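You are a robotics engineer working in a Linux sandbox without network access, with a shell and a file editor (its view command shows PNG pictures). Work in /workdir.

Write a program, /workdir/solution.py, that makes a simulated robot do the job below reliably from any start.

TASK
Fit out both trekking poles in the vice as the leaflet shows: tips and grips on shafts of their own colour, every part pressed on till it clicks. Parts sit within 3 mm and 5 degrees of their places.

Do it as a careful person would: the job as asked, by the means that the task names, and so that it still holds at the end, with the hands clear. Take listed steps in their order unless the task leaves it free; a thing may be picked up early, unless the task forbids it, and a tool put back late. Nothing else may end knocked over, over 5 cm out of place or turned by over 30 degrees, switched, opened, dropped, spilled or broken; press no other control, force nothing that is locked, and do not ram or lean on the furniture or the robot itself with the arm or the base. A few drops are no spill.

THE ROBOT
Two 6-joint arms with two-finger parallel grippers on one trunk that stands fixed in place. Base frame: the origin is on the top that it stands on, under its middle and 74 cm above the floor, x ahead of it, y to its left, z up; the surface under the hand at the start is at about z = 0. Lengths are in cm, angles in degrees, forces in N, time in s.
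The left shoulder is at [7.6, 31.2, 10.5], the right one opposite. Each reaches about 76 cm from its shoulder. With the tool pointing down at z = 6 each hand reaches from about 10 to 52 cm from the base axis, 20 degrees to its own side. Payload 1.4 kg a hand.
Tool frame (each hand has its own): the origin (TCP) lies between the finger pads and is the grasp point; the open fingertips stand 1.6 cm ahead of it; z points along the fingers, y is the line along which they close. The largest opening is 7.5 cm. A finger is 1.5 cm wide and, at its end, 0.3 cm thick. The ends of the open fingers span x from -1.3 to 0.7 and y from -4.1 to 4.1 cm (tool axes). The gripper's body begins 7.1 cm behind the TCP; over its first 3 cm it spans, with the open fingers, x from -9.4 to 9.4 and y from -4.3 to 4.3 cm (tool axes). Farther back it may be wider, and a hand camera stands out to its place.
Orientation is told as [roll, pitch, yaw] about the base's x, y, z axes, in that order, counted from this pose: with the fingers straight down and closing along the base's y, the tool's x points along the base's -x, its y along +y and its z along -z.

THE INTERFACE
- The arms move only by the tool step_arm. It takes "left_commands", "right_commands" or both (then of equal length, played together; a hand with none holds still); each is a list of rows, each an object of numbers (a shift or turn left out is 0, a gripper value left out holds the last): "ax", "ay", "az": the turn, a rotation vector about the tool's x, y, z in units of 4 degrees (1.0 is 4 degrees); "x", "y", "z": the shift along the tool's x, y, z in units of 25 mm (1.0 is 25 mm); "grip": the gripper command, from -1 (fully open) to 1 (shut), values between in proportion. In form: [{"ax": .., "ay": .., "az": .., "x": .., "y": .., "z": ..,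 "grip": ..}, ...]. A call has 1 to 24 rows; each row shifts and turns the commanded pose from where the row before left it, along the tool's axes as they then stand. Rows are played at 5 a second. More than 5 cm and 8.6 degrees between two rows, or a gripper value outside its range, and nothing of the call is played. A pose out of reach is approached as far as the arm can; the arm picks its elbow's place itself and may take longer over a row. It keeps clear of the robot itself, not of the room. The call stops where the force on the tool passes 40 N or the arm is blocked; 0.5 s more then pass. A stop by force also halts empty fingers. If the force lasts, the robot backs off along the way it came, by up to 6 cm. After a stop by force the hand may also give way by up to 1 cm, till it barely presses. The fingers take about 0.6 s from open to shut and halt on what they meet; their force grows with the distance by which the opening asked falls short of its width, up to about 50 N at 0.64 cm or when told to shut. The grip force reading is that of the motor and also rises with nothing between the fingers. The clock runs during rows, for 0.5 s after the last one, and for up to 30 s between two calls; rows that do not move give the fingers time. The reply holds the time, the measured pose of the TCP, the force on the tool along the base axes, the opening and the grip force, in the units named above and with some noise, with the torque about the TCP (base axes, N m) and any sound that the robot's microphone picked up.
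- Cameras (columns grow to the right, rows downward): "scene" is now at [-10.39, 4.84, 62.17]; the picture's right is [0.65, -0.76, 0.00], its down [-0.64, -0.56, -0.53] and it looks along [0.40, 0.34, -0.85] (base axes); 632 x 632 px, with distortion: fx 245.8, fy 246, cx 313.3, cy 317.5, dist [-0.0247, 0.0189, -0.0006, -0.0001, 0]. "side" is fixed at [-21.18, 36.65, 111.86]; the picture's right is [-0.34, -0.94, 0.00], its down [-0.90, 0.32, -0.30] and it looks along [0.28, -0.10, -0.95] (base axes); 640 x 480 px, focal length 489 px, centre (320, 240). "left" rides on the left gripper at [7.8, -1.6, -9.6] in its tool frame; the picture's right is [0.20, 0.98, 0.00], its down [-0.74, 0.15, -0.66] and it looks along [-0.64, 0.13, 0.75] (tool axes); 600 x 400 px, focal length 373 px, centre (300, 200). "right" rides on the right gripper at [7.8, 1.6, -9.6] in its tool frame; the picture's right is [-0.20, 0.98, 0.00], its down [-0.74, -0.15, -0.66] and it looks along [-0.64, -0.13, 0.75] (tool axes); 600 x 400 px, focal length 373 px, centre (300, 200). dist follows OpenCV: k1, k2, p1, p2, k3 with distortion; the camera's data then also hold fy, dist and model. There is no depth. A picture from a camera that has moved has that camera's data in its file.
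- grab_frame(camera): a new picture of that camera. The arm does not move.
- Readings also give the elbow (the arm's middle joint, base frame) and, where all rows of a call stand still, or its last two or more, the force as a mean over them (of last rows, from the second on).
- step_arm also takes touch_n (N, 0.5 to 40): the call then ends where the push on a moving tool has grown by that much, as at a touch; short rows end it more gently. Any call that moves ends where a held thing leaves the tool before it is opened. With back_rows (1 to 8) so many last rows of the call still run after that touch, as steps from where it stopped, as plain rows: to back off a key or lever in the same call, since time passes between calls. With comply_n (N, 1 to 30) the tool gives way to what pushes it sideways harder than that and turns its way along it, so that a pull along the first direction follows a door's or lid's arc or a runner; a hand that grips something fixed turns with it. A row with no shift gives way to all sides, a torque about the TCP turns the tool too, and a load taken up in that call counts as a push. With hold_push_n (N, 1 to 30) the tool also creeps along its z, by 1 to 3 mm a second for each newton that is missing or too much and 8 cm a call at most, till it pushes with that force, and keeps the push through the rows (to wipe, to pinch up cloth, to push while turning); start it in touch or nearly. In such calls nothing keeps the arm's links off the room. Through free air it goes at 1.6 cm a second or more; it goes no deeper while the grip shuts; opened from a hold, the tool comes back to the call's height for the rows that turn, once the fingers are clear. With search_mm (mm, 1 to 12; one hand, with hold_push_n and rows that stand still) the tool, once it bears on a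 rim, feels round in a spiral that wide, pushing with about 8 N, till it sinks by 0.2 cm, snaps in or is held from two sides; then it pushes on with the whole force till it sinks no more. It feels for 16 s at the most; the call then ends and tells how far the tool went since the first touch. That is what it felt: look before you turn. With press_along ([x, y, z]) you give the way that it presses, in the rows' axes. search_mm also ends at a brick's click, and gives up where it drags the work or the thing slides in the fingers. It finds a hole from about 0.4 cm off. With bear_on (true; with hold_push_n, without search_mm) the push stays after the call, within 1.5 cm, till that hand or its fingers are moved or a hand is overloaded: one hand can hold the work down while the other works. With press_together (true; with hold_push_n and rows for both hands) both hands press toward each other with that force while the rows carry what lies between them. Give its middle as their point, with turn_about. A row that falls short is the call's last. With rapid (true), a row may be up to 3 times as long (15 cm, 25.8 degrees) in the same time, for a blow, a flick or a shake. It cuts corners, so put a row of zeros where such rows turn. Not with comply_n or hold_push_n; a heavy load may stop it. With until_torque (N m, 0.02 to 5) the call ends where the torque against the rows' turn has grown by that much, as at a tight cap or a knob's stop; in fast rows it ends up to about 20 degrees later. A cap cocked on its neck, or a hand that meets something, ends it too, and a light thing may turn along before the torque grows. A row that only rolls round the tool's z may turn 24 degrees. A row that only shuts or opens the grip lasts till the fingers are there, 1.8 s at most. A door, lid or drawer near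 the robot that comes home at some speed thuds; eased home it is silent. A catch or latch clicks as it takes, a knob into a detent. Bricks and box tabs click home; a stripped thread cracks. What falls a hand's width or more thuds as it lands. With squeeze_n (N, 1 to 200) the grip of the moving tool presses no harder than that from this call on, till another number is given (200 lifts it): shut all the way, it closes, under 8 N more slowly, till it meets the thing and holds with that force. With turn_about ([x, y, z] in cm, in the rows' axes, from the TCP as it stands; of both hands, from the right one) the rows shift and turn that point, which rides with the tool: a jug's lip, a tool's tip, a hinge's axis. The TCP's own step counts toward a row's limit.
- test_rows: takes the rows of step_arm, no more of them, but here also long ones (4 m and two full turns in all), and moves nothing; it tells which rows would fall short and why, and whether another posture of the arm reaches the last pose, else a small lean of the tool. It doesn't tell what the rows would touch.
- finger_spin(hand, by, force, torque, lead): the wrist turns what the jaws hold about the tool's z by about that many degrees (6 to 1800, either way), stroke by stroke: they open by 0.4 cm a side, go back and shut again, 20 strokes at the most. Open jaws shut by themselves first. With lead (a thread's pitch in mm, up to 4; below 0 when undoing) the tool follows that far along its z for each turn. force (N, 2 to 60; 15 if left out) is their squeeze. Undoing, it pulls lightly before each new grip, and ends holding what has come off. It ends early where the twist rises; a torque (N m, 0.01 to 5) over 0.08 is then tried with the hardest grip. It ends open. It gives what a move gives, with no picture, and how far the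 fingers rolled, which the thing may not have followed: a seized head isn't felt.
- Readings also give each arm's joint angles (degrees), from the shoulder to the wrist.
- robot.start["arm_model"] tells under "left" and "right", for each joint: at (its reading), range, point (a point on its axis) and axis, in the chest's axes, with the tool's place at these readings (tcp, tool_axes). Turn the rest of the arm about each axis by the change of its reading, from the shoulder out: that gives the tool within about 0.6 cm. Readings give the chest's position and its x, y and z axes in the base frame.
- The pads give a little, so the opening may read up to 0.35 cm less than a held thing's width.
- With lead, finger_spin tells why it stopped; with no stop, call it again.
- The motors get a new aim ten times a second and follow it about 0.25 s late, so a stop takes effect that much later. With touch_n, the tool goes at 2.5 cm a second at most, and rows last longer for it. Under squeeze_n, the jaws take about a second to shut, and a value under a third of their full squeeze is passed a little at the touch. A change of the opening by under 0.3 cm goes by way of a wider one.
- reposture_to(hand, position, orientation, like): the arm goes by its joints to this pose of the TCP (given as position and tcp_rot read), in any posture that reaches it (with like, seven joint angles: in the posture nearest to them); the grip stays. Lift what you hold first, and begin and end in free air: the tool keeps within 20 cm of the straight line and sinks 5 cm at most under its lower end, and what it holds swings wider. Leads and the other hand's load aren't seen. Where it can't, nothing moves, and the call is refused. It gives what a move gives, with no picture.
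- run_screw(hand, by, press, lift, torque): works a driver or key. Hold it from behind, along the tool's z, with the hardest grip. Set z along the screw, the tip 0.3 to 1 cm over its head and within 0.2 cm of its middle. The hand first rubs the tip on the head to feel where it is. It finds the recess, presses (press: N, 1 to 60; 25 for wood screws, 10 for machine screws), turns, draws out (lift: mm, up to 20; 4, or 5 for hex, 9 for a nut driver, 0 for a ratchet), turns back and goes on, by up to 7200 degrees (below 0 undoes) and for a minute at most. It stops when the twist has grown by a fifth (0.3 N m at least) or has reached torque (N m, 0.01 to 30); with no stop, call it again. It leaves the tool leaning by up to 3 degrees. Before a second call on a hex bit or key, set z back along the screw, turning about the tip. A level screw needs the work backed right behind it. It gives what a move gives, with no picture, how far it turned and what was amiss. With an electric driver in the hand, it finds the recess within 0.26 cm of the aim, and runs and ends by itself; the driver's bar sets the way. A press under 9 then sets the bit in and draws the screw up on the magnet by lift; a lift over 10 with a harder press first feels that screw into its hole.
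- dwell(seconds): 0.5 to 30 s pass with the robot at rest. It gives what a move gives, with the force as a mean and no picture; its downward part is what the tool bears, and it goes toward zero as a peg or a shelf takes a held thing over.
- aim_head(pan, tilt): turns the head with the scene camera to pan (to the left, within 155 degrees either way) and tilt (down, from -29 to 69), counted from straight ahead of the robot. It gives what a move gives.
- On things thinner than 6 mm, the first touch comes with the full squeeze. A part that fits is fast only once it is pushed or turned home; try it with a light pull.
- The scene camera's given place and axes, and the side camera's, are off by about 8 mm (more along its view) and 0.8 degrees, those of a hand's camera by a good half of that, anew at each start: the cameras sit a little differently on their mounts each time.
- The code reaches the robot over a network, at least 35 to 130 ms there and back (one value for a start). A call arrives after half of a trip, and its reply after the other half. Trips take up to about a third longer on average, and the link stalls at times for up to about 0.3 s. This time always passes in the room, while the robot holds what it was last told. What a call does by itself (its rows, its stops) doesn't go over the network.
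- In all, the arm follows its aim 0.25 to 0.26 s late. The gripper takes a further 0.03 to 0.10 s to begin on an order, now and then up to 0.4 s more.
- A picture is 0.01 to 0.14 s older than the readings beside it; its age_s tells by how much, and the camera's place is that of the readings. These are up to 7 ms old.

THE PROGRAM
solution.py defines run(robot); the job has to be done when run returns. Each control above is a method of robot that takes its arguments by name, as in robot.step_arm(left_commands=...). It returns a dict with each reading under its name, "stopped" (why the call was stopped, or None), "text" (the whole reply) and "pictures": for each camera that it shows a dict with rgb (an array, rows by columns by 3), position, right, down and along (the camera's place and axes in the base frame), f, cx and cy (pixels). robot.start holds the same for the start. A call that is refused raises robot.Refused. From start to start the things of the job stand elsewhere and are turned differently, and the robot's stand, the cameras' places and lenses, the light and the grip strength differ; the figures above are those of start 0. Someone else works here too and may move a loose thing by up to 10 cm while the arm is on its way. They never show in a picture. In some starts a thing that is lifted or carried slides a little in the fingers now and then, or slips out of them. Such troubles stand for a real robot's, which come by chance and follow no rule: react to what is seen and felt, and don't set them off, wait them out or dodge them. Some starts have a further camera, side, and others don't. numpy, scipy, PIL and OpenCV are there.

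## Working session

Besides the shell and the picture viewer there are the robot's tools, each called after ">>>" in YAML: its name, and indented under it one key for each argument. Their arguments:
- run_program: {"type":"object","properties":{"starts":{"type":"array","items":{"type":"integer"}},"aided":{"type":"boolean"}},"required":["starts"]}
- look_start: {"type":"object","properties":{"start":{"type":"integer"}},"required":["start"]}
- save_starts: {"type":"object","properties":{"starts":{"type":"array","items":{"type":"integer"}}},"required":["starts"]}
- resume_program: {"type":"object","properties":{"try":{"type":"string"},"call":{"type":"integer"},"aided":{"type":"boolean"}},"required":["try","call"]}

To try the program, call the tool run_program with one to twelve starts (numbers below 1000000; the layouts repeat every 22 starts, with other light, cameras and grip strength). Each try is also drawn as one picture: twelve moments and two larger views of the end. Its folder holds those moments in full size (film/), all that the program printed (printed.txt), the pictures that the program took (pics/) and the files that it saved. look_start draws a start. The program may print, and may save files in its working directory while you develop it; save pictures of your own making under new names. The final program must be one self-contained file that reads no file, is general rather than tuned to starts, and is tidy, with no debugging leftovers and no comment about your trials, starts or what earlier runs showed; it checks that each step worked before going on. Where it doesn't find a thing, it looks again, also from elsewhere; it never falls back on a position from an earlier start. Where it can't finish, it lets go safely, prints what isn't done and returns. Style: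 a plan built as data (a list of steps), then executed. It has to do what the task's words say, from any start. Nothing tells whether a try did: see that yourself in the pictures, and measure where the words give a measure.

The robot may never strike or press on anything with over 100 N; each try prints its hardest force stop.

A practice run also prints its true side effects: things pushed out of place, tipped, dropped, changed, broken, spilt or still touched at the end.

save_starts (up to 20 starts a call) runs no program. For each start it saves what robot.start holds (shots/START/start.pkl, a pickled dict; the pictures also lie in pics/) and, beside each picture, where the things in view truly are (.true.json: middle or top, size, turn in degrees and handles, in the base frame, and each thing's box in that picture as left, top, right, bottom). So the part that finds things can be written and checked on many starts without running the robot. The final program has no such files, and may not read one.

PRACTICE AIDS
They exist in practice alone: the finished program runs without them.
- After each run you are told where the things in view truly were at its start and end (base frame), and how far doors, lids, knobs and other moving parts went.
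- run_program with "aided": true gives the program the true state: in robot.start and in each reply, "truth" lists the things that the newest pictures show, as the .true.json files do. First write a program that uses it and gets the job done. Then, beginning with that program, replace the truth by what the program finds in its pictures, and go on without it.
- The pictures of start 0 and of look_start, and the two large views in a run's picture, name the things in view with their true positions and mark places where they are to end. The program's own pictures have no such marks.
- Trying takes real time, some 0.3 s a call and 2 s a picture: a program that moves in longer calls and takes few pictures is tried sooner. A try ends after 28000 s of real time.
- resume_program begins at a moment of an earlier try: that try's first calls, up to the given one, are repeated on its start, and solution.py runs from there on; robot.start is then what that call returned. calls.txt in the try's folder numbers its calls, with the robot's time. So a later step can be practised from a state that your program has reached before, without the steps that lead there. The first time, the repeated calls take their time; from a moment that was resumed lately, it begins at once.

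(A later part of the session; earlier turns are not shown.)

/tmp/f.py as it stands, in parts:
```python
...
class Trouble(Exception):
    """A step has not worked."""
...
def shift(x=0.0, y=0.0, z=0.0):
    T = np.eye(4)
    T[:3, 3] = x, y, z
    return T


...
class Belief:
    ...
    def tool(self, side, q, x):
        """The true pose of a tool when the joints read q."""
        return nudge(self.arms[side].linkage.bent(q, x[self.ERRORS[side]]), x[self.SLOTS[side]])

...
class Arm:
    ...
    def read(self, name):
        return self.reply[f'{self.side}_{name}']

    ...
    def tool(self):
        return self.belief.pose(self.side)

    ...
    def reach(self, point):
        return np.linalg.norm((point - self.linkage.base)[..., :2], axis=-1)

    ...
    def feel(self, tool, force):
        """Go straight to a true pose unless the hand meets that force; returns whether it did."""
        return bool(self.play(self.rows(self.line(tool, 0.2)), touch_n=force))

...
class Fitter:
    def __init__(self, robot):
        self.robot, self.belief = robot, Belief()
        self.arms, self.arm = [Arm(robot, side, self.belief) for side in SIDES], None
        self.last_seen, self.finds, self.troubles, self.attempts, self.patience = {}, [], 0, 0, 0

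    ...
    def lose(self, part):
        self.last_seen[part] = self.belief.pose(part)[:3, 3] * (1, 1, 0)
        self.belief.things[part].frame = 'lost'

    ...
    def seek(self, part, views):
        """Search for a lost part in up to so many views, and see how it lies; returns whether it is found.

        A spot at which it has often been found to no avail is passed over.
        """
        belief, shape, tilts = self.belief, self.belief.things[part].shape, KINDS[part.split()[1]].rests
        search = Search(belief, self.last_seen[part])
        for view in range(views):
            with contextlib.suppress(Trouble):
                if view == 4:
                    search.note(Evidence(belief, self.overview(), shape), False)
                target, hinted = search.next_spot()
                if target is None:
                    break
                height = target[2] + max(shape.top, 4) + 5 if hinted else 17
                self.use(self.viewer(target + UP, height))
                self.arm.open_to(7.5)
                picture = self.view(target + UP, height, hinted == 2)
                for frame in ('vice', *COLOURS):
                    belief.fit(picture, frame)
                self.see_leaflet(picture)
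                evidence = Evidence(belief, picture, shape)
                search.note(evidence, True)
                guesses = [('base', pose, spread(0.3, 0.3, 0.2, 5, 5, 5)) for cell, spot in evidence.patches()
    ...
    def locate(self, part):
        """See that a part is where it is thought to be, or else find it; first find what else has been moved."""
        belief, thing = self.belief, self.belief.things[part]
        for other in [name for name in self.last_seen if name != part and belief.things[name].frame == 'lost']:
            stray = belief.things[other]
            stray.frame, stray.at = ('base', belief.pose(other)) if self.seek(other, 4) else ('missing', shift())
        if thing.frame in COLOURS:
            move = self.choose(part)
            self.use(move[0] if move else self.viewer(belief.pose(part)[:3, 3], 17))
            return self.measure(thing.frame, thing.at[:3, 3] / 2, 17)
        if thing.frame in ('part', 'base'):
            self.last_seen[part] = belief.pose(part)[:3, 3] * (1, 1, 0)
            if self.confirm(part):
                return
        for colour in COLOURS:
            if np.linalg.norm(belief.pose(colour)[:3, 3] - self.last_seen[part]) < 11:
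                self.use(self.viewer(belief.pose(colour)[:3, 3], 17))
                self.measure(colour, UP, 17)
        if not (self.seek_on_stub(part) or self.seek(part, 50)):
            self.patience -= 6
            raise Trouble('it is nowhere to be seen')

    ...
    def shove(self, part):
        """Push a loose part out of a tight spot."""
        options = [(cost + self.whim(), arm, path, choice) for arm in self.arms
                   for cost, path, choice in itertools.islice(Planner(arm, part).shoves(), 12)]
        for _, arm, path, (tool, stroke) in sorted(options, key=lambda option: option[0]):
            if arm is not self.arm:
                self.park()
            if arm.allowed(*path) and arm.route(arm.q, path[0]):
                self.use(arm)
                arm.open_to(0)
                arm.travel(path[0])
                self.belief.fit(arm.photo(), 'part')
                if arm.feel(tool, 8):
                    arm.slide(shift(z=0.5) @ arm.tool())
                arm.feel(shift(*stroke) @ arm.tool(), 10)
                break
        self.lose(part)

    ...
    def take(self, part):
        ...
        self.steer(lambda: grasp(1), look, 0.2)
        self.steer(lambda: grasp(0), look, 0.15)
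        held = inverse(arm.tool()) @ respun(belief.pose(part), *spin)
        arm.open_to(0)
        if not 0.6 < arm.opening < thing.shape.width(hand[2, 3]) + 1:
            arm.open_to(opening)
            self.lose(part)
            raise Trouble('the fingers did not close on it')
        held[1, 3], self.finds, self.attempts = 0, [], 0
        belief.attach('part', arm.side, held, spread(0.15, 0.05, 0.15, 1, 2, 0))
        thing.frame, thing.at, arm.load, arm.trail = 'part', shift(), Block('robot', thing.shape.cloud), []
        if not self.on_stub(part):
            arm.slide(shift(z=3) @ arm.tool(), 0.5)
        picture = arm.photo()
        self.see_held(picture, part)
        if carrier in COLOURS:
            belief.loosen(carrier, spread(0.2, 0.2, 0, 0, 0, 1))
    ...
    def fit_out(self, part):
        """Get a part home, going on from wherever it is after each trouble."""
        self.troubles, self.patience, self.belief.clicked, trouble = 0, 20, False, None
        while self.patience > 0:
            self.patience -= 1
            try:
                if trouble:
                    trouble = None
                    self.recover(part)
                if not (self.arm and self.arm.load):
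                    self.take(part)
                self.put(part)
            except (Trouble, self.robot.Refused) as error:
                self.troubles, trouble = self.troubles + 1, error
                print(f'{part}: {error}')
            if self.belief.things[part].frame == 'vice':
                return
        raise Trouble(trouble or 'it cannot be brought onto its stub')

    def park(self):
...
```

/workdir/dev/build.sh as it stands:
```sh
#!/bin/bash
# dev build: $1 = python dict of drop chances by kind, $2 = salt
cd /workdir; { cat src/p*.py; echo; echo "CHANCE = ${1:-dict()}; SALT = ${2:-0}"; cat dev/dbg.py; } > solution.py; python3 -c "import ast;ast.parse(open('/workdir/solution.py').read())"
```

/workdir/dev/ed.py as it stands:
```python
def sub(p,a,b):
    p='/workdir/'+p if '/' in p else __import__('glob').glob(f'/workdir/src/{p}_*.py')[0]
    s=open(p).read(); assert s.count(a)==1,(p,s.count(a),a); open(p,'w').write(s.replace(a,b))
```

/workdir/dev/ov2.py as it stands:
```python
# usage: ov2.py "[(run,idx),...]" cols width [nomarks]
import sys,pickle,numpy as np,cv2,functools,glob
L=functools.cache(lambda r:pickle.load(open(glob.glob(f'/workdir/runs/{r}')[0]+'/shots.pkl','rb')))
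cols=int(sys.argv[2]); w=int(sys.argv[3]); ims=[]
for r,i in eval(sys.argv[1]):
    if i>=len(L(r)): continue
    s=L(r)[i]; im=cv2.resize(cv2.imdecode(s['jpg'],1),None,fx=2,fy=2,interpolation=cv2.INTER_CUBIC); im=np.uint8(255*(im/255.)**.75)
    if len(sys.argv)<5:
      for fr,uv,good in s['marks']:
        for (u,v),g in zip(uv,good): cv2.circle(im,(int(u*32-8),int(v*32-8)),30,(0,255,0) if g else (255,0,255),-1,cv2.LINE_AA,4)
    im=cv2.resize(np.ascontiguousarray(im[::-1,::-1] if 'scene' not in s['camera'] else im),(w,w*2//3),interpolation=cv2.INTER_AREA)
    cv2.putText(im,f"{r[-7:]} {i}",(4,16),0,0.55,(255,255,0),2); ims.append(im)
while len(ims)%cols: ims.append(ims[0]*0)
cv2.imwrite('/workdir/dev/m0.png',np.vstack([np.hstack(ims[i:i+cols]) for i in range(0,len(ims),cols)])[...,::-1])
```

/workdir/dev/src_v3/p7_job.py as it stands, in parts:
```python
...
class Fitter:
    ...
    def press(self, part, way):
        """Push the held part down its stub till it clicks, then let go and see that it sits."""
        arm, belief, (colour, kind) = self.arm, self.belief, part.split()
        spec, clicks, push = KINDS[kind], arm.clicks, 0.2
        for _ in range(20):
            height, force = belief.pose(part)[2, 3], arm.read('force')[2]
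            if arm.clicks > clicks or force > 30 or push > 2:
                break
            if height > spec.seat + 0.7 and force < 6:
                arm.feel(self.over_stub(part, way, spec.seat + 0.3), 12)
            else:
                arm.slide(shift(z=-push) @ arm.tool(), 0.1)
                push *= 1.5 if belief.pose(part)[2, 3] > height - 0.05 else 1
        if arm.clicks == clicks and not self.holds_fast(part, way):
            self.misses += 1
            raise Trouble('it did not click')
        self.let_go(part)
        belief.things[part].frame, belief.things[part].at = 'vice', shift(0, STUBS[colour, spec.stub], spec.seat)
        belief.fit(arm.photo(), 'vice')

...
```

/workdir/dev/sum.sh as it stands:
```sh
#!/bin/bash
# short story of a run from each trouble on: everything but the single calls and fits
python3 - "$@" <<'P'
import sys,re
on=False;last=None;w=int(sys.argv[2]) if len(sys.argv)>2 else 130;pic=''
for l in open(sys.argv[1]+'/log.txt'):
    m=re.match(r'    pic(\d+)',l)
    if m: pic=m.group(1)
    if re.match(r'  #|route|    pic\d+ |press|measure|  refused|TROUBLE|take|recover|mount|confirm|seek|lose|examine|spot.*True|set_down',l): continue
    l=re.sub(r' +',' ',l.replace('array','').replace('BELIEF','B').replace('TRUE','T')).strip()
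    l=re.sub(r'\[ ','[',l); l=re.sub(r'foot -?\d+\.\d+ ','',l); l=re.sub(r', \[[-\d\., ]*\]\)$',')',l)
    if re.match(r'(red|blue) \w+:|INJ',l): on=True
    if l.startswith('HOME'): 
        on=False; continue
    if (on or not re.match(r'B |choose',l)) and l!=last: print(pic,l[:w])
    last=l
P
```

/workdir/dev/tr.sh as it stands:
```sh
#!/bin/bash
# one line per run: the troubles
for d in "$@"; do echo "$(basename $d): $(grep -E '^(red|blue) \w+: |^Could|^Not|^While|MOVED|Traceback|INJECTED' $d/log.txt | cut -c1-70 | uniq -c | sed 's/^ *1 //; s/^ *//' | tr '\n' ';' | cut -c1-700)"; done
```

>>> run_program:
  starts: [66,67,68,69,70,71]
  aided: true

```text
start 66: the program ran to its end; ended at 834 s after 540 calls; force stops 0; side effects: none; picture: runs/028_start66/film.png
truly, at the start (base frame, cm): red pole tip middle [8.2, 52.4, 4.6], turned -105.0 degrees; mud basket middle [15.0, 56.8, 1.8], turned -105.0 degrees; rubber foot middle [8.8, 58.4, 2.8], turned -105.0 degrees; red pole grip middle [14.4, 50.7, 7.0], turned -105.0 degrees; grip cap middle [3.2, 56.3, 2.0], turned -105.0 degrees; blue pole tip middle [17.2, -1.8, 4.6], turned -70.0 degrees; mud basket middle [24.4, -5.6, 1.8], turned -70.0 degrees; rubber foot middle [18.3, -7.8, 2.8], turned -70.0 degrees; blue pole grip middle [23.3, 0.4, 7.0], turned -70.0 degrees; grip cap middle [12.6, -6.1, 2.0], turned -70.0 degrees; leaflet middle [37.2, 34.2, 13.3], turned -86.0 degrees; left peg board middle [9.9, 55.0, 1.3], turned -105.0 degrees; right peg board middle [19.2, -4.3, 1.3], turned -70.0 degrees
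truly, at the end (base frame, cm): red pole tip middle [16.0, 36.5, 9.4], turned 98.0 degrees; mud basket middle [16.0, 36.5, 7.8], turned -103.0 degrees; rubber foot middle [16.0, 36.5, 12.4], turned -128.0 degrees; red pole grip middle [16.0, 27.5, 10.5], turned -164.0 degrees; grip cap middle [16.0, 27.5, 16.5], turned 148.0 degrees; blue pole tip middle [16.0, 18.4, 9.5], turned -11.0 degrees; mud basket middle [16.0, 18.5, 7.9], turned -84.0 degrees; rubber foot middle [16.1, 18.3, 12.5], turned -66.0 degrees; blue pole grip middle [16.0, 9.5, 10.5], turned -74.0 degrees; grip cap middle [16.0, 9.5, 16.5], turned -54.0 degrees; left peg board middle [9.9, 55.0, 1.3], turned -105.0 degrees; leaflet middle [37.2, 34.2, 13.3], turned -86.0 degrees

start 67: the program ran to its end; ended at 1207 s after 734 calls; force stops 0; side effects: none; picture: runs/028_start67/film.png
truly, at the start (base frame, cm): red pole tip middle [17.3, 8.9, 4.6], turned -86.0 degrees; mud basket middle [22.4, 15.3, 1.8], turned -86.0 degrees; rubber foot middle [16.0, 14.8, 2.8], turned -86.0 degrees; red pole grip middle [23.8, 9.3, 7.0], turned -86.0 degrees; grip cap middle [11.4, 11.0, 2.0], turned -86.0 degrees; blue pole tip middle [23.5, -44.0, 4.6], turned -90.0 degrees; mud basket middle [29.0, -50.0, 1.8], turned -90.0 degrees; rubber foot middle [22.5, -50.0, 2.8], turned -90.0 degrees; blue pole grip middle [30.0, -44.0, 7.0], turned -90.0 degrees; grip cap middle [17.7, -46.5, 2.0], turned -90.0 degrees; right peg board middle [24.5, -47.0, 1.3], turned -90.0 degrees; left peg board middle [18.1, 12.0, 1.3], turned -86.0 degrees; leaflet middle [43.9, -7.2, 13.3], turned -83.0 degrees
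truly, at the end (base frame, cm): red pole tip middle [16.0, -3.5, 9.4], turned -77.0 degrees; mud basket middle [16.0, -3.5, 7.8], turned -101.0 degrees; rubber foot middle [16.0, -3.4, 12.4], turned -97.0 degrees; red pole grip middle [16.0, -12.5, 10.5], turned -91.0 degrees; grip cap middle [16.0, -12.5, 16.5], turned -108.0 degrees; blue pole tip middle [16.0, -21.5, 9.4], turned 79.0 degrees; mud basket middle [16.0, -21.5, 7.8], turned 5.0 degrees; rubber foot middle [16.0, -21.5, 12.4], turned 1.0 degrees; blue pole grip middle [16.0, -30.5, 10.5], turned -89.0 degrees; grip cap middle [16.0, -30.5, 16.5], turned -91.0 degrees; right peg board middle [24.5, -47.0, 1.3], turned -90.0 degrees; leaflet middle [43.9, -7.2, 13.3], turned -83.0 degrees; left peg board middle [18.2, 12.0, 1.3], turned -86.0 degrees

start 68: the program ran to its end; ended at 874 s after 538 calls; force stops 0; side effects: none; picture: runs/028_start68/film.png
truly, at the start (base frame, cm): red pole tip middle [8.0, 48.5, 4.6], turned -67.0 degrees; mud basket middle [10.7, 56.1, 1.8], turned -67.0 degrees; rubber foot middle [4.7, 53.6, 2.8], turned -67.0 degrees; red pole grip middle [13.9, 51.0, 7.0], turned -67.0 degrees; grip cap middle [1.6, 48.5, 2.0], turned -67.0 degrees; blue pole tip middle [20.3, -4.5, 4.6], turned -91.0 degrees; mud basket middle [25.8, -10.6, 1.8], turned -91.0 degrees; rubber foot middle [19.3, -10.5, 2.8], turned -91.0 degrees; blue pole grip middle [26.8, -4.6, 7.0], turned -91.0 degrees; grip cap middle [14.5, -6.9, 2.0], turned -91.0 degrees; leaflet middle [42.8, 31.8, 13.3], turned -97.0 degrees; right peg board middle [21.3, -7.5, 1.3], turned -91.0 degrees; left peg board middle [7.7, 51.6, 1.3], turned -67.0 degrees
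truly, at the end (base frame, cm): red pole tip middle [16.0, 36.5, 9.4], turned 178.0 degrees; mud basket middle [16.0, 36.5, 7.8], turned -107.0 degrees; rubber foot middle [16.0, 36.4, 12.4], turned -127.0 degrees; red pole grip middle [16.0, 27.5, 10.5], turned -140.0 degrees; grip cap middle [16.0, 27.5, 16.5], turned -145.0 degrees; blue pole tip middle [16.0, 18.5, 9.5], turned 21.0 degrees; mud basket middle [16.0, 18.5, 7.9], turned -75.0 degrees; rubber foot middle [16.0, 18.4, 12.5], turned -6.0 degrees; blue pole grip middle [16.0, 9.5, 10.5], turned -95.0 degrees; grip cap middle [16.0, 9.5, 16.5], turned -77.0 degrees; left peg board middle [7.7, 51.6, 1.3], turned -67.0 degrees; leaflet middle [42.8, 31.8, 13.3], turned -97.0 degrees; right peg board middle [21.3, -7.6, 1.3], turned -91.0 degrees

start 69: the program ran to its end; ended at 1019 s after 592 calls; force stops 0; side effects: none; picture: runs/028_start69/film.png
truly, at the start (base frame, cm): red pole tip middle [18.3, 13.1, 4.6], turned -83.0 degrees; mud basket middle [23.1, 19.7, 1.8], turned -83.0 degrees; rubber foot middle [16.6, 18.9, 2.8], turned -83.0 degrees; red pole grip middle [24.8, 13.8, 7.0], turned -83.0 degrees; grip cap middle [12.3, 14.9, 2.0], turned -83.0 degrees; blue pole tip middle [10.8, -45.4, 4.6], turned -89.0 degrees; mud basket middle [16.5, -51.2, 1.8], turned -89.0 degrees; rubber foot middle [10.0, -51.4, 2.8], turned -89.0 degrees; blue pole grip middle [17.3, -45.2, 7.0], turned -89.0 degrees; grip cap middle [5.1, -48.0, 2.0], turned -89.0 degrees; leaflet middle [39.8, -29.0, 13.3], turned -107.0 degrees; left peg board middle [19.0, 16.2, 1.3], turned -83.0 degrees; right peg board middle [11.9, -48.3, 1.3], turned -89.0 degrees
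truly, at the end (base frame, cm): red pole tip middle [16.0, -3.4, 9.4], turned -26.0 degrees; mud basket middle [16.0, -3.5, 7.8], turned 142.0 degrees; rubber foot middle [16.0, -3.4, 12.4], turned -91.0 degrees; red pole grip middle [16.0, -12.5, 10.5], turned -165.0 degrees; grip cap middle [16.0, -12.5, 16.5], turned -83.0 degrees; blue pole tip middle [16.0, -21.5, 9.5], turned 79.0 degrees; mud basket middle [16.0, -21.5, 7.9], turned 2.0 degrees; rubber foot middle [16.1, -21.5, 12.5], turned 25.0 degrees; blue pole grip middle [16.0, -30.5, 10.5], turned 110.0 degrees; grip cap middle [16.0, -30.5, 16.5], turned 32.0 degrees; leaflet middle [39.8, -29.0, 13.3], turned -107.0 degrees; left peg board middle [19.0, 16.2, 1.3], turned -83.0 degrees; right peg board middle [10.9, -49.0, 1.3], turned -89.0 degrees

start 70: the program ran to its end; ended at 1719 s after 862 calls; force stops 0; side effects: none; picture: runs/028_start70/film.png
truly, at the start (base frame, cm): red pole tip middle [7.5, 47.5, 4.6], turned -94.0 degrees; mud basket middle [13.4, 53.1, 1.8], turned -94.0 degrees; rubber foot middle [6.9, 53.5, 2.8], turned -94.0 degrees; red pole grip middle [14.0, 47.1, 7.0], turned -94.0 degrees; grip cap middle [1.9, 50.3, 2.0], turned -94.0 degrees; blue pole tip middle [22.2, -8.1, 4.6], turned -84.0 degrees; mud basket middle [28.3, -13.5, 1.8], turned -84.0 degrees; rubber foot middle [21.9, -14.2, 2.8], turned -84.0 degrees; blue pole grip middle [28.7, -7.4, 7.0], turned -84.0 degrees; grip cap middle [16.7, -11.3, 2.0], turned -84.0 degrees; leaflet middle [39.8, 23.0, 13.3], turned -91.0 degrees; right peg board middle [23.5, -11.0, 1.3], turned -84.0 degrees; left peg board middle [8.7, 50.4, 1.3], turned -94.0 degrees
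truly, at the end (base frame, cm): red pole tip middle [30.1, 55.8, 3.6], turned 84.0 degrees; mud basket middle [13.4, 53.1, 1.8], turned -94.0 degrees; rubber foot middle [6.9, 53.5, 2.8], turned -94.0 degrees; red pole grip middle [14.0, 47.0, 7.0], turned -94.0 degrees; grip cap middle [1.9, 50.3, 2.0], turned -94.0 degrees; blue pole tip middle [22.2, -8.1, 4.6], turned -84.0 degrees; mud basket middle [28.3, -13.5, 1.8], turned -84.0 degrees; rubber foot middle [21.9, -14.2, 2.8], turned -84.0 degrees; blue pole grip middle [28.7, -7.4, 7.0], turned -84.0 degrees; grip cap middle [16.7, -11.3, 2.0], turned -84.0 degrees; left peg board middle [8.7, 50.4, 1.3], turned -94.0 degrees; leaflet middle [39.8, 23.0, 13.3], turned -91.0 degrees; right peg board middle [23.5, -11.0, 1.3], turned -84.0 degrees

start 71: the program ran to its end; ended at 1236 s after 705 calls; force stops 0; side effects: none; picture: runs/028_start71/film.png
truly, at the start (base frame, cm): red pole tip middle [21.0, 5.8, 4.6], turned -123.0 degrees; mud basket middle [28.9, 7.9, 1.8], turned -123.0 degrees; rubber foot middle [23.4, 11.4, 2.8], turned -123.0 degrees; red pole grip middle [26.5, 2.3, 7.0], turned -123.0 degrees; grip cap middle [17.4, 11.0, 2.0], turned -123.0 degrees; blue pole tip middle [12.4, -48.9, 4.6], turned -84.0 degrees; mud basket middle [18.5, -54.3, 1.8], turned -84.0 degrees; rubber foot middle [12.1, -55.0, 2.8], turned -84.0 degrees; blue pole grip middle [18.8, -48.2, 7.0], turned -84.0 degrees; grip cap middle [6.9, -52.1, 2.0], turned -84.0 degrees; leaflet middle [41.6, -29.6, 13.3], turned -74.0 degrees; left peg board middle [23.4, 7.8, 1.3], turned -123.0 degrees; right peg board middle [13.7, -51.8, 1.3], turned -84.0 degrees
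truly, at the end (base frame, cm): red pole tip middle [16.0, -3.5, 9.4], turned 144.0 degrees; mud basket middle [16.0, -3.5, 7.8], turned -69.0 degrees; rubber foot middle [16.0, -3.4, 12.4], turned -142.0 degrees; red pole grip middle [16.0, -12.5, 10.5], turned -120.0 degrees; grip cap middle [16.0, -12.5, 16.5], turned 82.0 degrees; blue pole tip middle [16.1, -21.5, 9.4], turned 84.0 degrees; mud basket middle [16.0, -21.5, 7.8], turned 6.0 degrees; rubber foot middle [16.1, -21.4, 12.4], turned -134.0 degrees; blue pole grip middle [16.0, -30.5, 10.5], turned -44.0 degrees; grip cap middle [16.0, -30.5, 16.5], turned 23.0 degrees; leaflet middle [41.6, -29.6, 13.3], turned -74.0 degrees; right peg board middle [13.7, -51.8, 1.3], turned -83.0 degrees; left peg board middle [23.5, 7.8, 1.3], turned -123.0 degrees
```

```bash
cd /workdir; dev/tr.sh runs/028* | cut -c1-700; dev/sum.sh runs/028_start70 130 | head -70
```

```text
028_start66: INJECTED DROP at row 2;blue basket: it has slipped out of the fingers;blue foot: the blue foot has been moved;INJECTED DROP at row 2;blue foot: it has slipped out of the fingers;INJECTED DROP at row 1;blue grip: it has slipped out of the fingers;INJECTED DROP at row 1;red cap: it has slipped out of the fingers;
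028_start67: INJECTED DROP at row 0;2 red tip: it has slipped out of the fingers;INJECTED DROP at row 4;blue foot: it has slipped out of the fingers;INJECTED DROP at row 0;blue grip: it has slipped out of the fingers;INJECTED DROP at row 9;blue cap: it has slipped out of the fingers;blue cap: it is not where it should be;blue cap: it has slipped out of the fingers;
028_start68: INJECTED DROP at row 1;blue foot: it has slipped out of the fingers;INJECTED no hand;blue foot: no hand could get at it;
028_start69: INJECTED board shift red [7.54 3.06];red basket: it is not where it should be;INJECTED board shift red [ 5.12 -3.41];red foot: it is not where it should be;red foot: the red grip has been moved;INJECTED DROP at row 2;blue grip: it has slipped out of the fingers;INJECTED no hand;MOVED right peg board [ 11.9 -48.3 -89. ] [ 10.9 -49.  -89. ] call 408;blue grip: no hand could get at it;blue grip: a pose is out of reach;INJECTED board shift red [ 0.94 -5.  ];red cap: it is not where it should be;
028_start70: INJECTED DROP at row 4;red tip: it has slipped out of the fingers;INJECTED no hand;red tip: no hand could get at it;2 red tip: it is nowhere to be seen;red tip: a pose is out of reach;Could not fit the red tip: it cannot be brought onto its stub.;Not done: fit the red tip, fit the blue tip, fit the red basket, fit t;
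028_start71: INJECTED DROP at row 0;red tip: it has slipped out of the fingers;INJECTED board shift blue [ 6.24 -0.98];blue foot: it is not where it should be;INJECTED DROP at row 6;blue foot: it has slipped out of the fingers;INJECTED DROP at row 0;red cap: it has slipped out of the fingers;red cap: it is not where it should be;INJECTED DROP at row 0;blue cap: it has slipped out of the fingers;
 DROPS {'red tip': 0, 'blue foot': 1, 'blue grip': 2, 'red cap': 1}
9 INJECTED DROP at row 4
9 red tip: it has slipped out of the fingers
10 next [7.42 47.38 0. ] 0
12 patches []
12 next [7.3 40.35 -0. ] 0
14 patches []
14 next [-0.95 37.83 -0. ] 0
16 patches []
16 next [23.55 38.39 -0. ] 0
18 patches []
18 overview
19 patches []
19 next [10.55 38.61 -0. ] 0
21 patches [([6.46, 42.29, 0. ])]
22 B red tip [7.8 39.52 0.91] tilt 95.9 T ([7.7, 39.9, 0.8], 96)
22 INJECTED no hand
22 shove red tip
22 red tip: no hand could get at it
23 next [5.78 42.45 0. ] 0
25 patches []
25 next [6.44 40.19 -0. ] 0
27 patches []
27 next [11.19 40.46 -0. ] 0
29 patches []
29 next [-1.28 34.16 -0. ] 0
37 patches []
37 overview
38 patches []
38 next [-7.77 29.38 -0. ] 0
40 patches []
40 next [3.2 38.42 -0. ] 0
42 patches []
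42 next [11.21 34.96 -0. ] 0
44 patches []
44 next [-7.93 69.63 -0. ] 0
46 patches []
46 next [32.11 59.79 -0. ] 0
48 patches []
48 next [-7.7 12.88 0. ] 0
50 patches []
50 next [21.28 80.5 -0. ] 0
52 patches []
52 next [28.22 33.77 -0. ] 0
54 patches []
54 next [-8. 88.38 -0. ] 0
56 patches []
56 next [50.85 62.61 -0. ] 0
58 patches []
58 next [19.61 -1.26 0. ] 0
60 patches []
60 next [-7.6 -11.37 0. ] 0
62 patches []
62 next [33. 88.54 -0. ] 0
64 patches []
64 next [57.91 48.89 -0. ] 0
66 patches []
66 next [42.88 -6.17 0. ] 0
68 patches []
68 next [57.75 88.64 -0. ] 0
70 patches []
70 next [-7.56 -22.62 0. ] 0
72 patches []
72 next [14.68 -20.53 0. ] 0
74 patches []
74 next [44.12 57.59 -0. ] 0
76 patches []
76 next [58.13 -7.11 0. ] 0
78 patches []
78 next [6.63 56.69 -0. ] 0
```

```bash
cd /workdir; dev/sum.sh runs/028_start70 130 | grep -v -E "patches \[\]|next|overview" | tail -32; grep -n -B12 "out of reach" runs/028_start69/log.txt | cut -c1-170 | head -24
```

```text
 DROPS {'red tip': 0, 'blue foot': 1, 'blue grip': 2, 'red cap': 1}
9 INJECTED DROP at row 4
9 red tip: it has slipped out of the fingers
21 patches [([6.46, 42.29, 0. ])]
22 B red tip [7.8 39.52 0.91] tilt 95.9 T ([7.7, 39.9, 0.8], 96)
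22 INJECTED no hand
22 shove red tip
22 red tip: no hand could get at it
130 red tip: it is nowhere to be seen
232 red tip: it is nowhere to be seen
248 patches [([8.67, 38.77, 0. ])]
250 patches [([7.42, 40.7 , -0. ])]
251 B red tip [7.9 39.57 0.89] tilt 95.8 T ([7.7, 39.9, 0.8], 96)
251 choose red tip left lean -115 hold 0.4 twist 34 roll 0
261 B red tip [7.63 40.37 2.77] tilt 98.0 T ([7.3, 40.7, 2.8], 100)
263 red tip: a pose is out of reach
265 B red tip [30.28 55.84 0.95] tilt 96.7 T ([30.1, 56.0, 0.8], 96)
266 B red tip [30.34 55.86 0.87] tilt 97.2 T ([30.1, 56.0, 0.8], 96)
266 choose red tip left lean -95 hold 0.8 twist 84 roll 0
272 B red tip [30.43 55.96 3.69] tilt 96.7 T ([30.2, 56.0, 3.7], 97)
274 B red tip [30.31 55.75 0.78] tilt 97.2 T ([30.1, 55.8, 0.8], 96)
275 B red tip [30.28 55.67 0.77] tilt 97.3 T ([30.1, 55.8, 0.8], 96)
275 choose red tip left lean -50 hold 6.9 twist 0 roll 0
279 B red tip [30.46 55.69 3.85] tilt 95.8 T ([30.3, 55.8, 3.9], 96)
281 B red tip [30.28 55.86 3.72] tilt 0.6 T ([30.1, 55.8, 3.6], 0)
281 Could not fit the red tip: it cannot be brought onto its stub.
281 Not done: fit the red tip, fit the blue tip, fit the red basket, fit the blue basket, fit the red foot, fit the blue foot, fit the
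281 real time 1900.9023642539978
865-    pic122 part  [-0.04 -0.28 -0.23  1.17 -1.37  3.25] ok 0.78 n=175 
866-    pic122 shading -0.00
867-    pic122 part  [ 0.  0. -0.  0. -0.  0.] FAILED 0.26 n=151 
868-    BELIEF blue grip [ 18.42 -38.99   2.2 ] foot 2.27 tilt 90.7 TRUE ([18.1, -39.2, 2.2], 96, [-0.8, 5.2])
869-route [ 8.87 10.    5.8 ]
870-route [8.87 9.34]
871-choose blue grip right lean -45 hold 6.6 twist -58 roll 17
872-  #423 t=742 R 1 rows  grip -0.55 [ 18.27 -39.97   8.83] F [ 0.3  1.5 -0.1] w 5.78 0.0 
873-route [ 8.83 10.    5.8 ]
874-  #424 t=746 R 15 rows   [ 18.53 -39.05   9.91] F [-0.4 -0.9 -1.1] w 5.78 0.1 
875-  #425 t=747 R 6 rows   [ 18.52 -39.25   5.79] F [-1.6  0.6 -0.8] w 5.78 0.0 
876-    pic123 part  [-0.08 -0.28 -0.03  5.8  -0.85  0.36] ok 0.96 n=155 
877:TROUBLE in take a pose is out of reach
878:TROUBLE in take a pose is out of reach
879:blue grip: a pose is out of reach
```

```bash
cd /workdir; python3 dev/ov2.py "[('028_start70',i) for i in (12,21,22,25,27,29)]" 3 400 x
```

```text
(no output)
```

View /workdir/dev/m0.png

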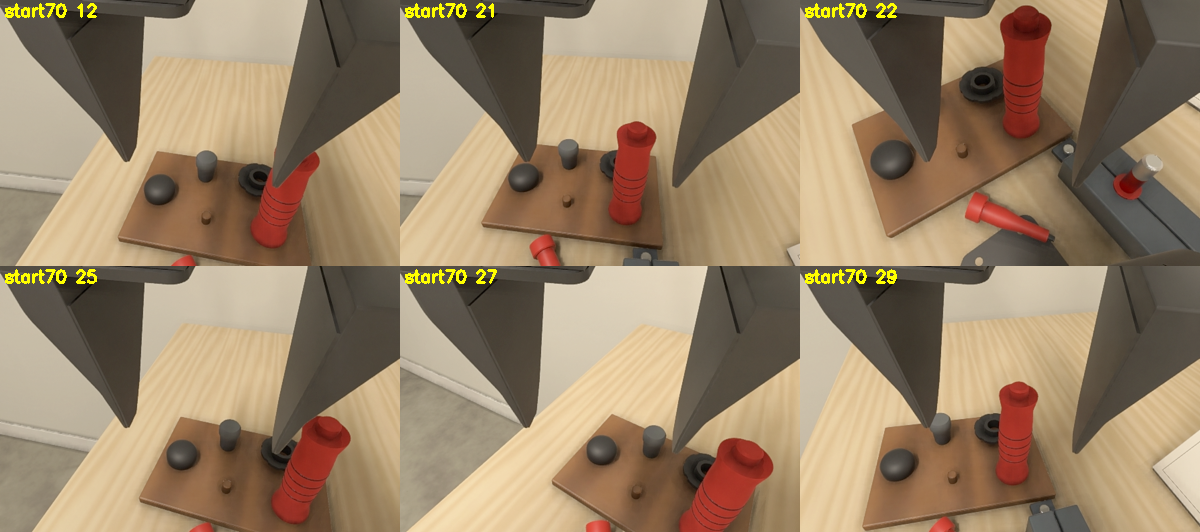

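```bash
cd /workdir; export OMP_NUM_THREADS=1; python3 - <<'EOF'
exec(open('dev/ed.py').read())
sub('p7',"""                height = target[2] + max(shape.top, 4) + 5 if hinted else 17
""","""                close = hinted or min(arm.reach(target) for arm in self.arms) < 17
                height = target[2] + max(shape.top, 4) + 5 if close else 17
""")
sub('p7',"""        A spot at which it has often been found to no avail is passed over.""","""        The views are wide, but close at a hint and at an arm's base, where a high camera cannot look down. A spot at
        which the part has often been found to no avail is passed over.""")
sub('p7',"self.last_seen, self.finds, self.troubles, self.attempts, self.patience = {}, [], 0, 0, 0","self.last_seen, self.finds, self.troubles, self.attempts, self.misses = {}, [], 0, 0, 0")
sub('p7',"""            self.patience -= 6
            raise""","""            self.misses += 1
            raise""")
sub('p7',"held[1, 3], self.finds, self.attempts = 0, [], 0","held[1, 3], self.finds, self.attempts, self.misses = 0, [], 0, 0")
sub('p7',"""        self.troubles, self.patience, self.belief.clicked, trouble = 0, 20, False, None
        while self.patience > 0:
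            self.patience -= 1
            try:""","""        self.troubles, self.belief.clicked, trouble = 0, False, None
        for _ in range(25):
            try:""")
sub('p7',"""                return
        raise Trouble(trouble or""","""                return
            if self.misses == 3:
                break
        raise Trouble(trouble or""")
sub('p7',"""                arm.feel(shift(*stroke) @ arm.tool(), 10)
                break
        self.lose(part)""","""                arm.feel(shift(*stroke) @ arm.tool(), 10)
                return self.lose(part)""")
EOF
cat src/p*.py > /tmp/f.py; python3 dev/lint.py /tmp/f.py | grep -v shadows; awk 'length>120' /tmp/f.py; grep -n patience /tmp/f.py dev/dbg.py;  dev/build.sh "dict(tip=.4,basket=.25,foot=.3,grip=.35,cap=.3,shove=.1,board=.05,when=[0,0,1,1,1,2,2,3])" 12
```

```text
(no output)
```

>>> run_program:
  starts: [70,72,73,74,75,76]
  aided: true

```text
start 70: the program ran to its end; ended at 1199 s after 711 calls; force stops 0; side effects: none; picture: runs/029_start70/film.png
truly, at the start (base frame, cm): red pole tip middle [7.5, 47.5, 4.6], turned -94.0 degrees; mud basket middle [13.4, 53.1, 1.8], turned -94.0 degrees; rubber foot middle [6.9, 53.5, 2.8], turned -94.0 degrees; red pole grip middle [14.0, 47.1, 7.0], turned -94.0 degrees; grip cap middle [1.9, 50.3, 2.0], turned -94.0 degrees; blue pole tip middle [22.2, -8.1, 4.6], turned -84.0 degrees; mud basket middle [28.3, -13.5, 1.8], turned -84.0 degrees; rubber foot middle [21.9, -14.2, 2.8], turned -84.0 degrees; blue pole grip middle [28.7, -7.4, 7.0], turned -84.0 degrees; grip cap middle [16.7, -11.3, 2.0], turned -84.0 degrees; leaflet middle [39.8, 23.0, 13.3], turned -91.0 degrees; right peg board middle [23.5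, -11.0, 1.3], turned -84.0 degrees; left peg board middle [8.7, 50.4, 1.3], turned -94.0 degrees
truly, at the end (base frame, cm): red pole tip middle [16.0, 36.5, 9.4], turned -165.0 degrees; mud basket middle [16.0, 36.5, 7.8], turned -103.0 degrees; rubber foot middle [16.0, 36.5, 12.4], turned -127.0 degrees; red pole grip middle [16.0, 27.5, 10.5], turned -144.0 degrees; grip cap middle [16.0, 27.5, 16.5], turned 84.0 degrees; blue pole tip middle [16.0, 18.5, 9.4], turned 12.0 degrees; mud basket middle [16.0, 18.5, 7.8], turned -32.0 degrees; rubber foot middle [16.1, 18.4, 12.4], turned 97.0 degrees; blue pole grip middle [16.0, 9.5, 10.5], turned 177.0 degrees; grip cap middle [16.0, 9.5, 16.5], turned -68.0 degrees; left peg board middle [8.7, 50.4, 1.3], turned -93.0 degrees; leaflet middle [39.8, 23.0, 13.3], turned -91.0 degrees; right peg board middle [21.7, -12.2, 1.3], turned -82.0 degrees

start 72: the program ran to its end; ended at 1077 s after 241 calls; force stops 0; side effects: none; picture: runs/029_start72/film.png
truly, at the start (base frame, cm): red pole tip middle [25.8, 11.0, 4.6], turned -72.0 degrees; mud basket middle [29.2, 18.4, 1.8], turned -72.0 degrees; rubber foot middle [23.0, 16.4, 2.8], turned -72.0 degrees; red pole grip middle [32.0, 13.0, 7.0], turned -72.0 degrees; grip cap middle [19.5, 11.6, 2.0], turned -72.0 degrees; blue pole tip middle [15.2, -44.9, 4.6], turned -76.0 degrees; mud basket middle [22.0, -49.3, 1.8], turned -76.0 degrees; rubber foot middle [15.7, -50.9, 2.8], turned -76.0 degrees; blue pole grip middle [21.5, -43.2, 7.0], turned -76.0 degrees; grip cap middle [10.2, -48.7, 2.0], turned -76.0 degrees; right peg board middle [16.9, -47.5, 1.3], turned -76.0 degrees; left peg board middle [25.8,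 14.2, 1.3], turned -72.0 degrees
truly, at the end (base frame, cm): red pole tip middle [16.0, -3.4, 9.4], turned -2.0 degrees; mud basket middle [29.2, 18.4, 1.8], turned -72.0 degrees; rubber foot middle [23.0, 16.4, 2.8], turned -72.0 degrees; red pole grip middle [32.0, 13.0, 7.0], turned -72.0 degrees; grip cap middle [19.5, 11.6, 2.0], turned -72.0 degrees; blue pole tip middle [12.2, -25.7, 0.8], turned -179.0 degrees; mud basket middle [22.0, -49.3, 1.8], turned -76.0 degrees; rubber foot middle [15.7, -50.9, 2.8], turned -76.0 degrees; blue pole grip middle [21.5, -43.2, 7.0], turned -76.0 degrees; grip cap middle [10.2, -48.7, 2.0], turned -76.0 degrees; right peg board middle [16.9, -47.5, 1.3], turned -76.0 degrees; left peg board middle [25.8, 14.2, 1.3], turned -72.0 degrees; leaflet middle [43.3, -18.3, 13.3], turned -85.0 degrees

start 73: the program ran to its end; ended at 746 s after 481 calls; force stops 0; side effects: none; picture: runs/029_start73/film.png
truly, at the start (base frame, cm): red pole tip middle [24.4, 8.3, 4.6], turned -107.0 degrees; mud basket middle [31.4, 12.5, 1.8], turned -107.0 degrees; rubber foot middle [25.2, 14.3, 2.8], turned -107.0 degrees; red pole grip middle [30.7, 6.4, 7.0], turned -107.0 degrees; grip cap middle [19.6, 12.3, 2.0], turned -107.0 degrees; blue pole tip middle [11.4, -46.9, 4.6], turned -110.0 degrees; mud basket middle [14.5, -54.4, 1.8], turned -110.0 degrees; rubber foot middle [8.4, -52.2, 2.8], turned -110.0 degrees; blue pole grip middle [17.5, -49.0, 7.0], turned -110.0 degrees; grip cap middle [5.1, -47.3, 2.0], turned -110.0 degrees; leaflet middle [40.1, -29.3, 13.3], turned -99.0 degrees; left peg board middle [26.2, 10.9, 1.3], turned -107.0 degrees; right peg board middle [11.3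, -50.0, 1.3], turned -110.0 degrees
truly, at the end (base frame, cm): red pole tip middle [16.0, -3.5, 9.4], turned -36.0 degrees; mud basket middle [16.0, -3.5, 7.8], turned 143.0 degrees; rubber foot middle [16.0, -3.4, 12.4], turned -96.0 degrees; red pole grip middle [16.0, -12.5, 10.5], turned -104.0 degrees; grip cap middle [16.0, -12.5, 16.5], turned -118.0 degrees; blue pole tip middle [16.0, -21.5, 9.5], turned 92.0 degrees; mud basket middle [16.0, -21.5, 7.9], turned 15.0 degrees; rubber foot middle [16.1, -21.4, 12.5], turned 14.0 degrees; blue pole grip middle [16.0, -30.5, 10.5], turned -65.0 degrees; grip cap middle [16.0, -30.5, 16.5], turned 49.0 degrees; leaflet middle [40.1, -29.3, 13.3], turned -99.0 degrees; left peg board middle [26.3, 10.9, 1.3], turned -106.0 degrees; right peg board middle [11.3, -50.0, 1.3], turned -110.0 degrees

start 74: the program ran to its end; ended at 1004 s after 635 calls; force stops 0; side effects: none; picture: runs/029_start74/film.png
truly, at the start (base frame, cm): red pole tip middle [7.5, 48.5, 4.6], turned -76.0 degrees; mud basket middle [11.4, 55.7, 1.8], turned -76.0 degrees; rubber foot middle [5.1, 54.0, 2.8], turned -76.0 degrees; red pole grip middle [13.8, 50.1, 7.0], turned -76.0 degrees; grip cap middle [1.3, 49.5, 2.0], turned -76.0 degrees; blue pole tip middle [19.0, -8.4, 4.6], turned -84.0 degrees; mud basket middle [25.1, -13.7, 1.8], turned -84.0 degrees; rubber foot middle [18.7, -14.5, 2.8], turned -84.0 degrees; blue pole grip middle [25.4, -7.7, 7.0], turned -84.0 degrees; grip cap middle [13.5, -11.5, 2.0], turned -84.0 degrees; leaflet middle [45.8, 24.8, 13.3], turned -100.0 degrees; right peg board middle [20.3, -11.3, 1.3], turned -84.0 degrees; left peg board middle [7.8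, 51.6, 1.3], turned -76.0 degrees
truly, at the end (base frame, cm): red pole tip middle [16.0, 36.5, 9.4], turned 83.0 degrees; mud basket middle [16.0, 36.5, 7.8], turned -100.0 degrees; rubber foot middle [16.0, 36.5, 12.4], turned -129.0 degrees; red pole grip middle [16.0, 27.5, 10.5], turned -132.0 degrees; grip cap middle [16.0, 27.5, 16.5], turned -144.0 degrees; blue pole tip middle [16.0, 18.4, 9.5], turned 17.0 degrees; mud basket middle [16.0, 18.5, 7.9], turned -169.0 degrees; rubber foot middle [16.1, 18.4, 12.5], turned -66.0 degrees; blue pole grip middle [16.0, 9.5, 10.5], turned -85.0 degrees; grip cap middle [16.0, 9.5, 16.5], turned -69.0 degrees; left peg board middle [7.7, 51.6, 1.3], turned -76.0 degrees; leaflet middle [45.8, 24.8, 13.3], turned -100.0 degrees; right peg board middle [20.3, -11.3, 1.3], turned -84.0 degrees

start 75: the program ran to its end; ended at 841 s after 552 calls; force stops 0; side effects: none; picture: runs/029_start75/film.png
truly, at the start (base frame, cm): red pole tip middle [11.3, 54.1, 4.6], turned -72.0 degrees; mud basket middle [14.7, 61.5, 1.8], turned -72.0 degrees; rubber foot middle [8.5, 59.5, 2.8], turned -72.0 degrees; red pole grip middle [17.5, 56.0, 7.0], turned -72.0 degrees; grip cap middle [5.0, 54.6, 2.0], turned -72.0 degrees; blue pole tip middle [24.4, -5.6, 4.6], turned -125.0 degrees; mud basket middle [25.5, -13.6, 1.8], turned -125.0 degrees; rubber foot middle [20.1, -9.9, 2.8], turned -125.0 degrees; blue pole grip middle [29.7, -9.3, 7.0], turned -125.0 degrees; grip cap middle [18.2, -4.3, 2.0], turned -125.0 degrees; leaflet middle [38.4, 29.1, 13.3], turned -99.0 degrees; right peg board middle [23.5, -8.6, 1.3], turned -125.0 degrees; left peg board middle [11.3, 57.2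, 1.3], turned -72.0 degrees
truly, at the end (base frame, cm): red pole tip middle [16.0, 36.5, 9.5], turned 166.0 degrees; mud basket middle [16.0, 36.5, 7.9], turned -113.0 degrees; rubber foot middle [16.0, 36.5, 12.5], turned -124.0 degrees; red pole grip middle [16.0, 27.5, 10.5], turned -124.0 degrees; grip cap middle [16.0, 27.5, 16.5], turned -178.0 degrees; blue pole tip middle [16.0, 18.5, 9.4], turned -13.0 degrees; mud basket middle [16.0, 18.5, 7.8], turned -38.0 degrees; rubber foot middle [16.0, 18.5, 12.4], turned -103.0 degrees; blue pole grip middle [16.0, 9.5, 10.5], turned -130.0 degrees; grip cap middle [16.0, 9.5, 16.5], turned -126.0 degrees; left peg board middle [11.6, 57.3, 1.3], turned -72.0 degrees; leaflet middle [38.4, 29.1, 13.3], turned -99.0 degrees; right peg board middle [23.5, -8.6, 1.3], turned -125.0 degrees

start 76: the program ran to its end; ended at 910 s after 162 calls; force stops 0; side effects: none; picture: runs/029_start76/film.png
truly, at the start (base frame, cm): red pole tip middle [5.0, 45.3, 4.6], turned -62.0 degrees; mud basket middle [7.1, 53.2, 1.8], turned -62.0 degrees; rubber foot middle [1.3, 50.2, 2.8], turned -62.0 degrees; red pole grip middle [10.7, 48.3, 7.0], turned -62.0 degrees; grip cap middle [-1.3, 44.8, 2.0], turned -62.0 degrees; blue pole tip middle [16.6, -7.2, 4.6], turned -68.0 degrees; mud basket middle [24.0, -10.7, 1.8], turned -68.0 degrees; rubber foot middle [18.0, -13.2, 2.8], turned -68.0 degrees; blue pole grip middle [22.7, -4.8, 7.0], turned -68.0 degrees; grip cap middle [12.2, -11.7, 2.0], turned -68.0 degrees; leaflet middle [37.2, 33.8, 13.3], turned -83.0 degrees; left peg board middle [4.5, 48.4, 1.3], turned -62.0 degrees; right peg board middle [18.7, -9.6, 1.3], turned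 -68.0 degrees
truly, at the end (base frame, cm): red pole tip middle [10.7, 35.2, 0.8], turned 175.0 degrees; mud basket middle [7.1, 53.2, 1.8], turned -62.0 degrees; rubber foot middle [1.3, 50.2, 2.8], turned -62.0 degrees; red pole grip middle [10.7, 48.3, 7.0], turned -62.0 degrees; grip cap middle [-1.3, 44.8, 2.0], turned -62.0 degrees; blue pole tip middle [16.6, -7.2, 4.6], turned -68.0 degrees; mud basket middle [24.0, -10.7, 1.8], turned -68.0 degrees; rubber foot middle [18.0, -13.2, 2.8], turned -68.0 degrees; blue pole grip middle [22.7, -4.8, 7.0], turned -68.0 degrees; grip cap middle [12.2, -11.7, 2.0], turned -68.0 degrees; left peg board middle [4.5, 48.4, 1.3], turned -62.0 degrees; leaflet middle [38.0, 33.9, 13.3], turned -84.0 degrees; right peg board middle [18.7, -9.6, 1.3], turned -68.0 degrees
```

```bash
cd /workdir; dev/tr.sh runs/029* | cut -c1-520; for k in 72 76; do grep -n -B7 -A2 "INJECTED DROP" runs/029_start$k/log.txt | cut -c1-170 | head -12; done; grep -n -B12 "MOVED leaflet" runs/029_start76/log.txt | grep -v refused | cut -c1-170; grep -B9 "MOVED right peg" runs/029_start70/log.txt | cut -c1-150 | head -12
```

```text
029_start70: INJECTED DROP at row 3;red tip: it has slipped out of the fingers;INJECTED board shift blue [-4.43  2.15];blue tip: it is not where it should be;MOVED right peg board [ 23.5 -11.  -84. ] [ 22.2 -12.1 -83. ] call 136;MOVED right peg board [ 22.2 -12.1 -83. ] [ 21.6 -12.1 -82. ] call 139;blue basket: the blue foot has been moved;INJECTED DROP at row 0;blue foot: it has slipped out of the fingers;INJECTED DROP at row 7;blue grip: it has slipped out of the fingers;INJECTED DROP at row 2;red cap: it has sli
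029_start72: INJECTED DROP at row 2;red tip: it has slipped out of the fingers;INJECTED DROP at row 14;blue tip: it has slipped out of the fingers;24 blue tip: no hand could get at it;Could not fit the blue tip: no hand could get at it.;Not done: fit the blue tip, fit the red basket, fit the blue basket, f;
029_start73: INJECTED DROP at row 0;red tip: it has slipped out of the fingers;INJECTED DROP at row 7;blue cap: it has slipped out of the fingers;
029_start74: INJECTED DROP at row 0;2 red tip: it has slipped out of the fingers;red tip: the arm was stopped: stopped in row 1 (left hand): the held t;INJECTED DROP at row 4;blue basket: it has slipped out of the fingers;red foot: the red cap has been moved;INJECTED DROP at row 0;blue foot: it has slipped out of the fingers;INJECTED DROP at row 1;red grip: it has slipped out of the fingers;
029_start75: INJECTED DROP at row 2;red tip: it has slipped out of the fingers;INJECTED DROP at row 1;blue tip: it has slipped out of the fingers;INJECTED board shift blue [-6.44 -1.28];blue basket: it is not where it should be;INJECTED DROP at row 3;blue foot: it has slipped out of the fingers;INJECTED DROP at row 0;red grip: it has slipped out of the fingers;INJECTED DROP at row 0;blue cap: it has slipped out of the fingers;
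029_start76: red tip: it has slipped out of the fingers;red tip: the arm was stopped: stopped in row 1 (left hand): the held t;13 red tip: no hand could get at it;MOVED leaflet [ 37.2  33.8 -83. ] [ 37.9  33.9 -84. ] call 121;10 red tip: no hand could get at it;Could not fit the red tip: no hand could get at it.;Not done: fit the red tip, fit the blue tip, fit the red basket, fit t;
64-    pic11 part  [-0.06 -0.01  0.01  0.34 -0.81 -0.  ] ok 0.77 n=75 
65-    pic11 shading -0.09
66-    pic11 red   [-0.03 -0.02 -0.    0.   -0.02 -0.06] ok 0.97 n=269 
67-    BELIEF red tip [25.99 11.1   7.51] foot 3.93 tilt 0.9 TRUE ([25.8, 11.0, 7.5], 1, [3.9, 11.1])
68-route [ 6.64 13.   13.   12.02]
69-mount red tip
70-route [ 6.64 13.   13.   12.02]
71:INJECTED DROP at row 2
72-  #43 t=69 L 5 rows   [27.01 11.8  12.57] F [ 1.2  0.8 -1.4] w 3.03 0.0 {'stopped': 'the held thing left the tool (injected)'}
73-TROUBLE in mount it has slipped out of the fingers
--
232-    pic36 blue  [-0.01 -0.02 -0.02  0.02  0.04  0.1 ] ok 0.96 n=288 
352-TROUBLE in take no hand could get at it
353-TROUBLE in take no hand could get at it
354-red tip: no hand could get at it
355-recover red tip
356-  #118 t=530 L 19 rows   [15.33 37.39 14.11] F [-0.1  1.2 -0.5] w 7.42 0.1 
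357-route [14.11 22.  ]
358-take red tip
359-confirm red tip
360-route [14.11 22.  ]
361-route [14.11 13.    7.96]
362-route [14.11 13.    7.96]
363-  #120 t=541 L 20 rows   [14.25 37.44 13.06] F [-0.9 -0.5  0.1] w 7.42 0.1 
364:MOVED leaflet [ 37.2  33.8 -83. ] [ 37.9  33.9 -84. ] call 121
    pic32 part  [-0.18  0.21  0.21 -0.77 -0.23 -0.43] ok 0.88 n=139 
  #128 t=238 L 3 rows {'touch_n': 15}  [21.71 -8.6   5.12] F [0.4 0.5 0.8] w 3.62 0.0 
    pic33 part  [-0.04  0.01  0.01  0.03 -0.04  0.25] ok 0.88 n=156 
  #130 t=239 L 2 rows {'touch_n': 15}  [22.33 -8.21  4.59] F [1.4 0.8 7.3] w 3.62 0.4 
    pic34 part  [ 0.06 -0.01  0.02 -0.02 -0.09  0.19] ok 0.77 n=158 
  #132 t=240 L 2 rows {'touch_n': 15}  [22.35 -8.28  4.45] F [ 3.1  2.1 12. ] w 3.62 0.5 
    pic35 part  [ 0.05  0.01  0.02 -0.05 -0.05  0.01] ok 0.76 n=160 
  #134 t=242 L 2 rows {'touch_n': 15}  [22.37 -8.12  4.27] F [ 5.9  2.4 13. ] w 3.62 0.1 
    pic36 part  [ 0.05 -0.02  0.01  0.02  0.01 -0.15] ok 0.54 n=160 
MOVED right peg board [ 23.5 -11.  -84. ] [ 22.2 -12.1 -83. ] call 136
  #136 t=243 L 2 rows {'touch_n': 15}  [20.06 -9.39  3.31] F [-0.4  5.9  3.7] w 3.62 0.1 
    pic37 part  [-0.  0. -0. -0.  0. -0.] FAILED 0.01 n=125 
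```

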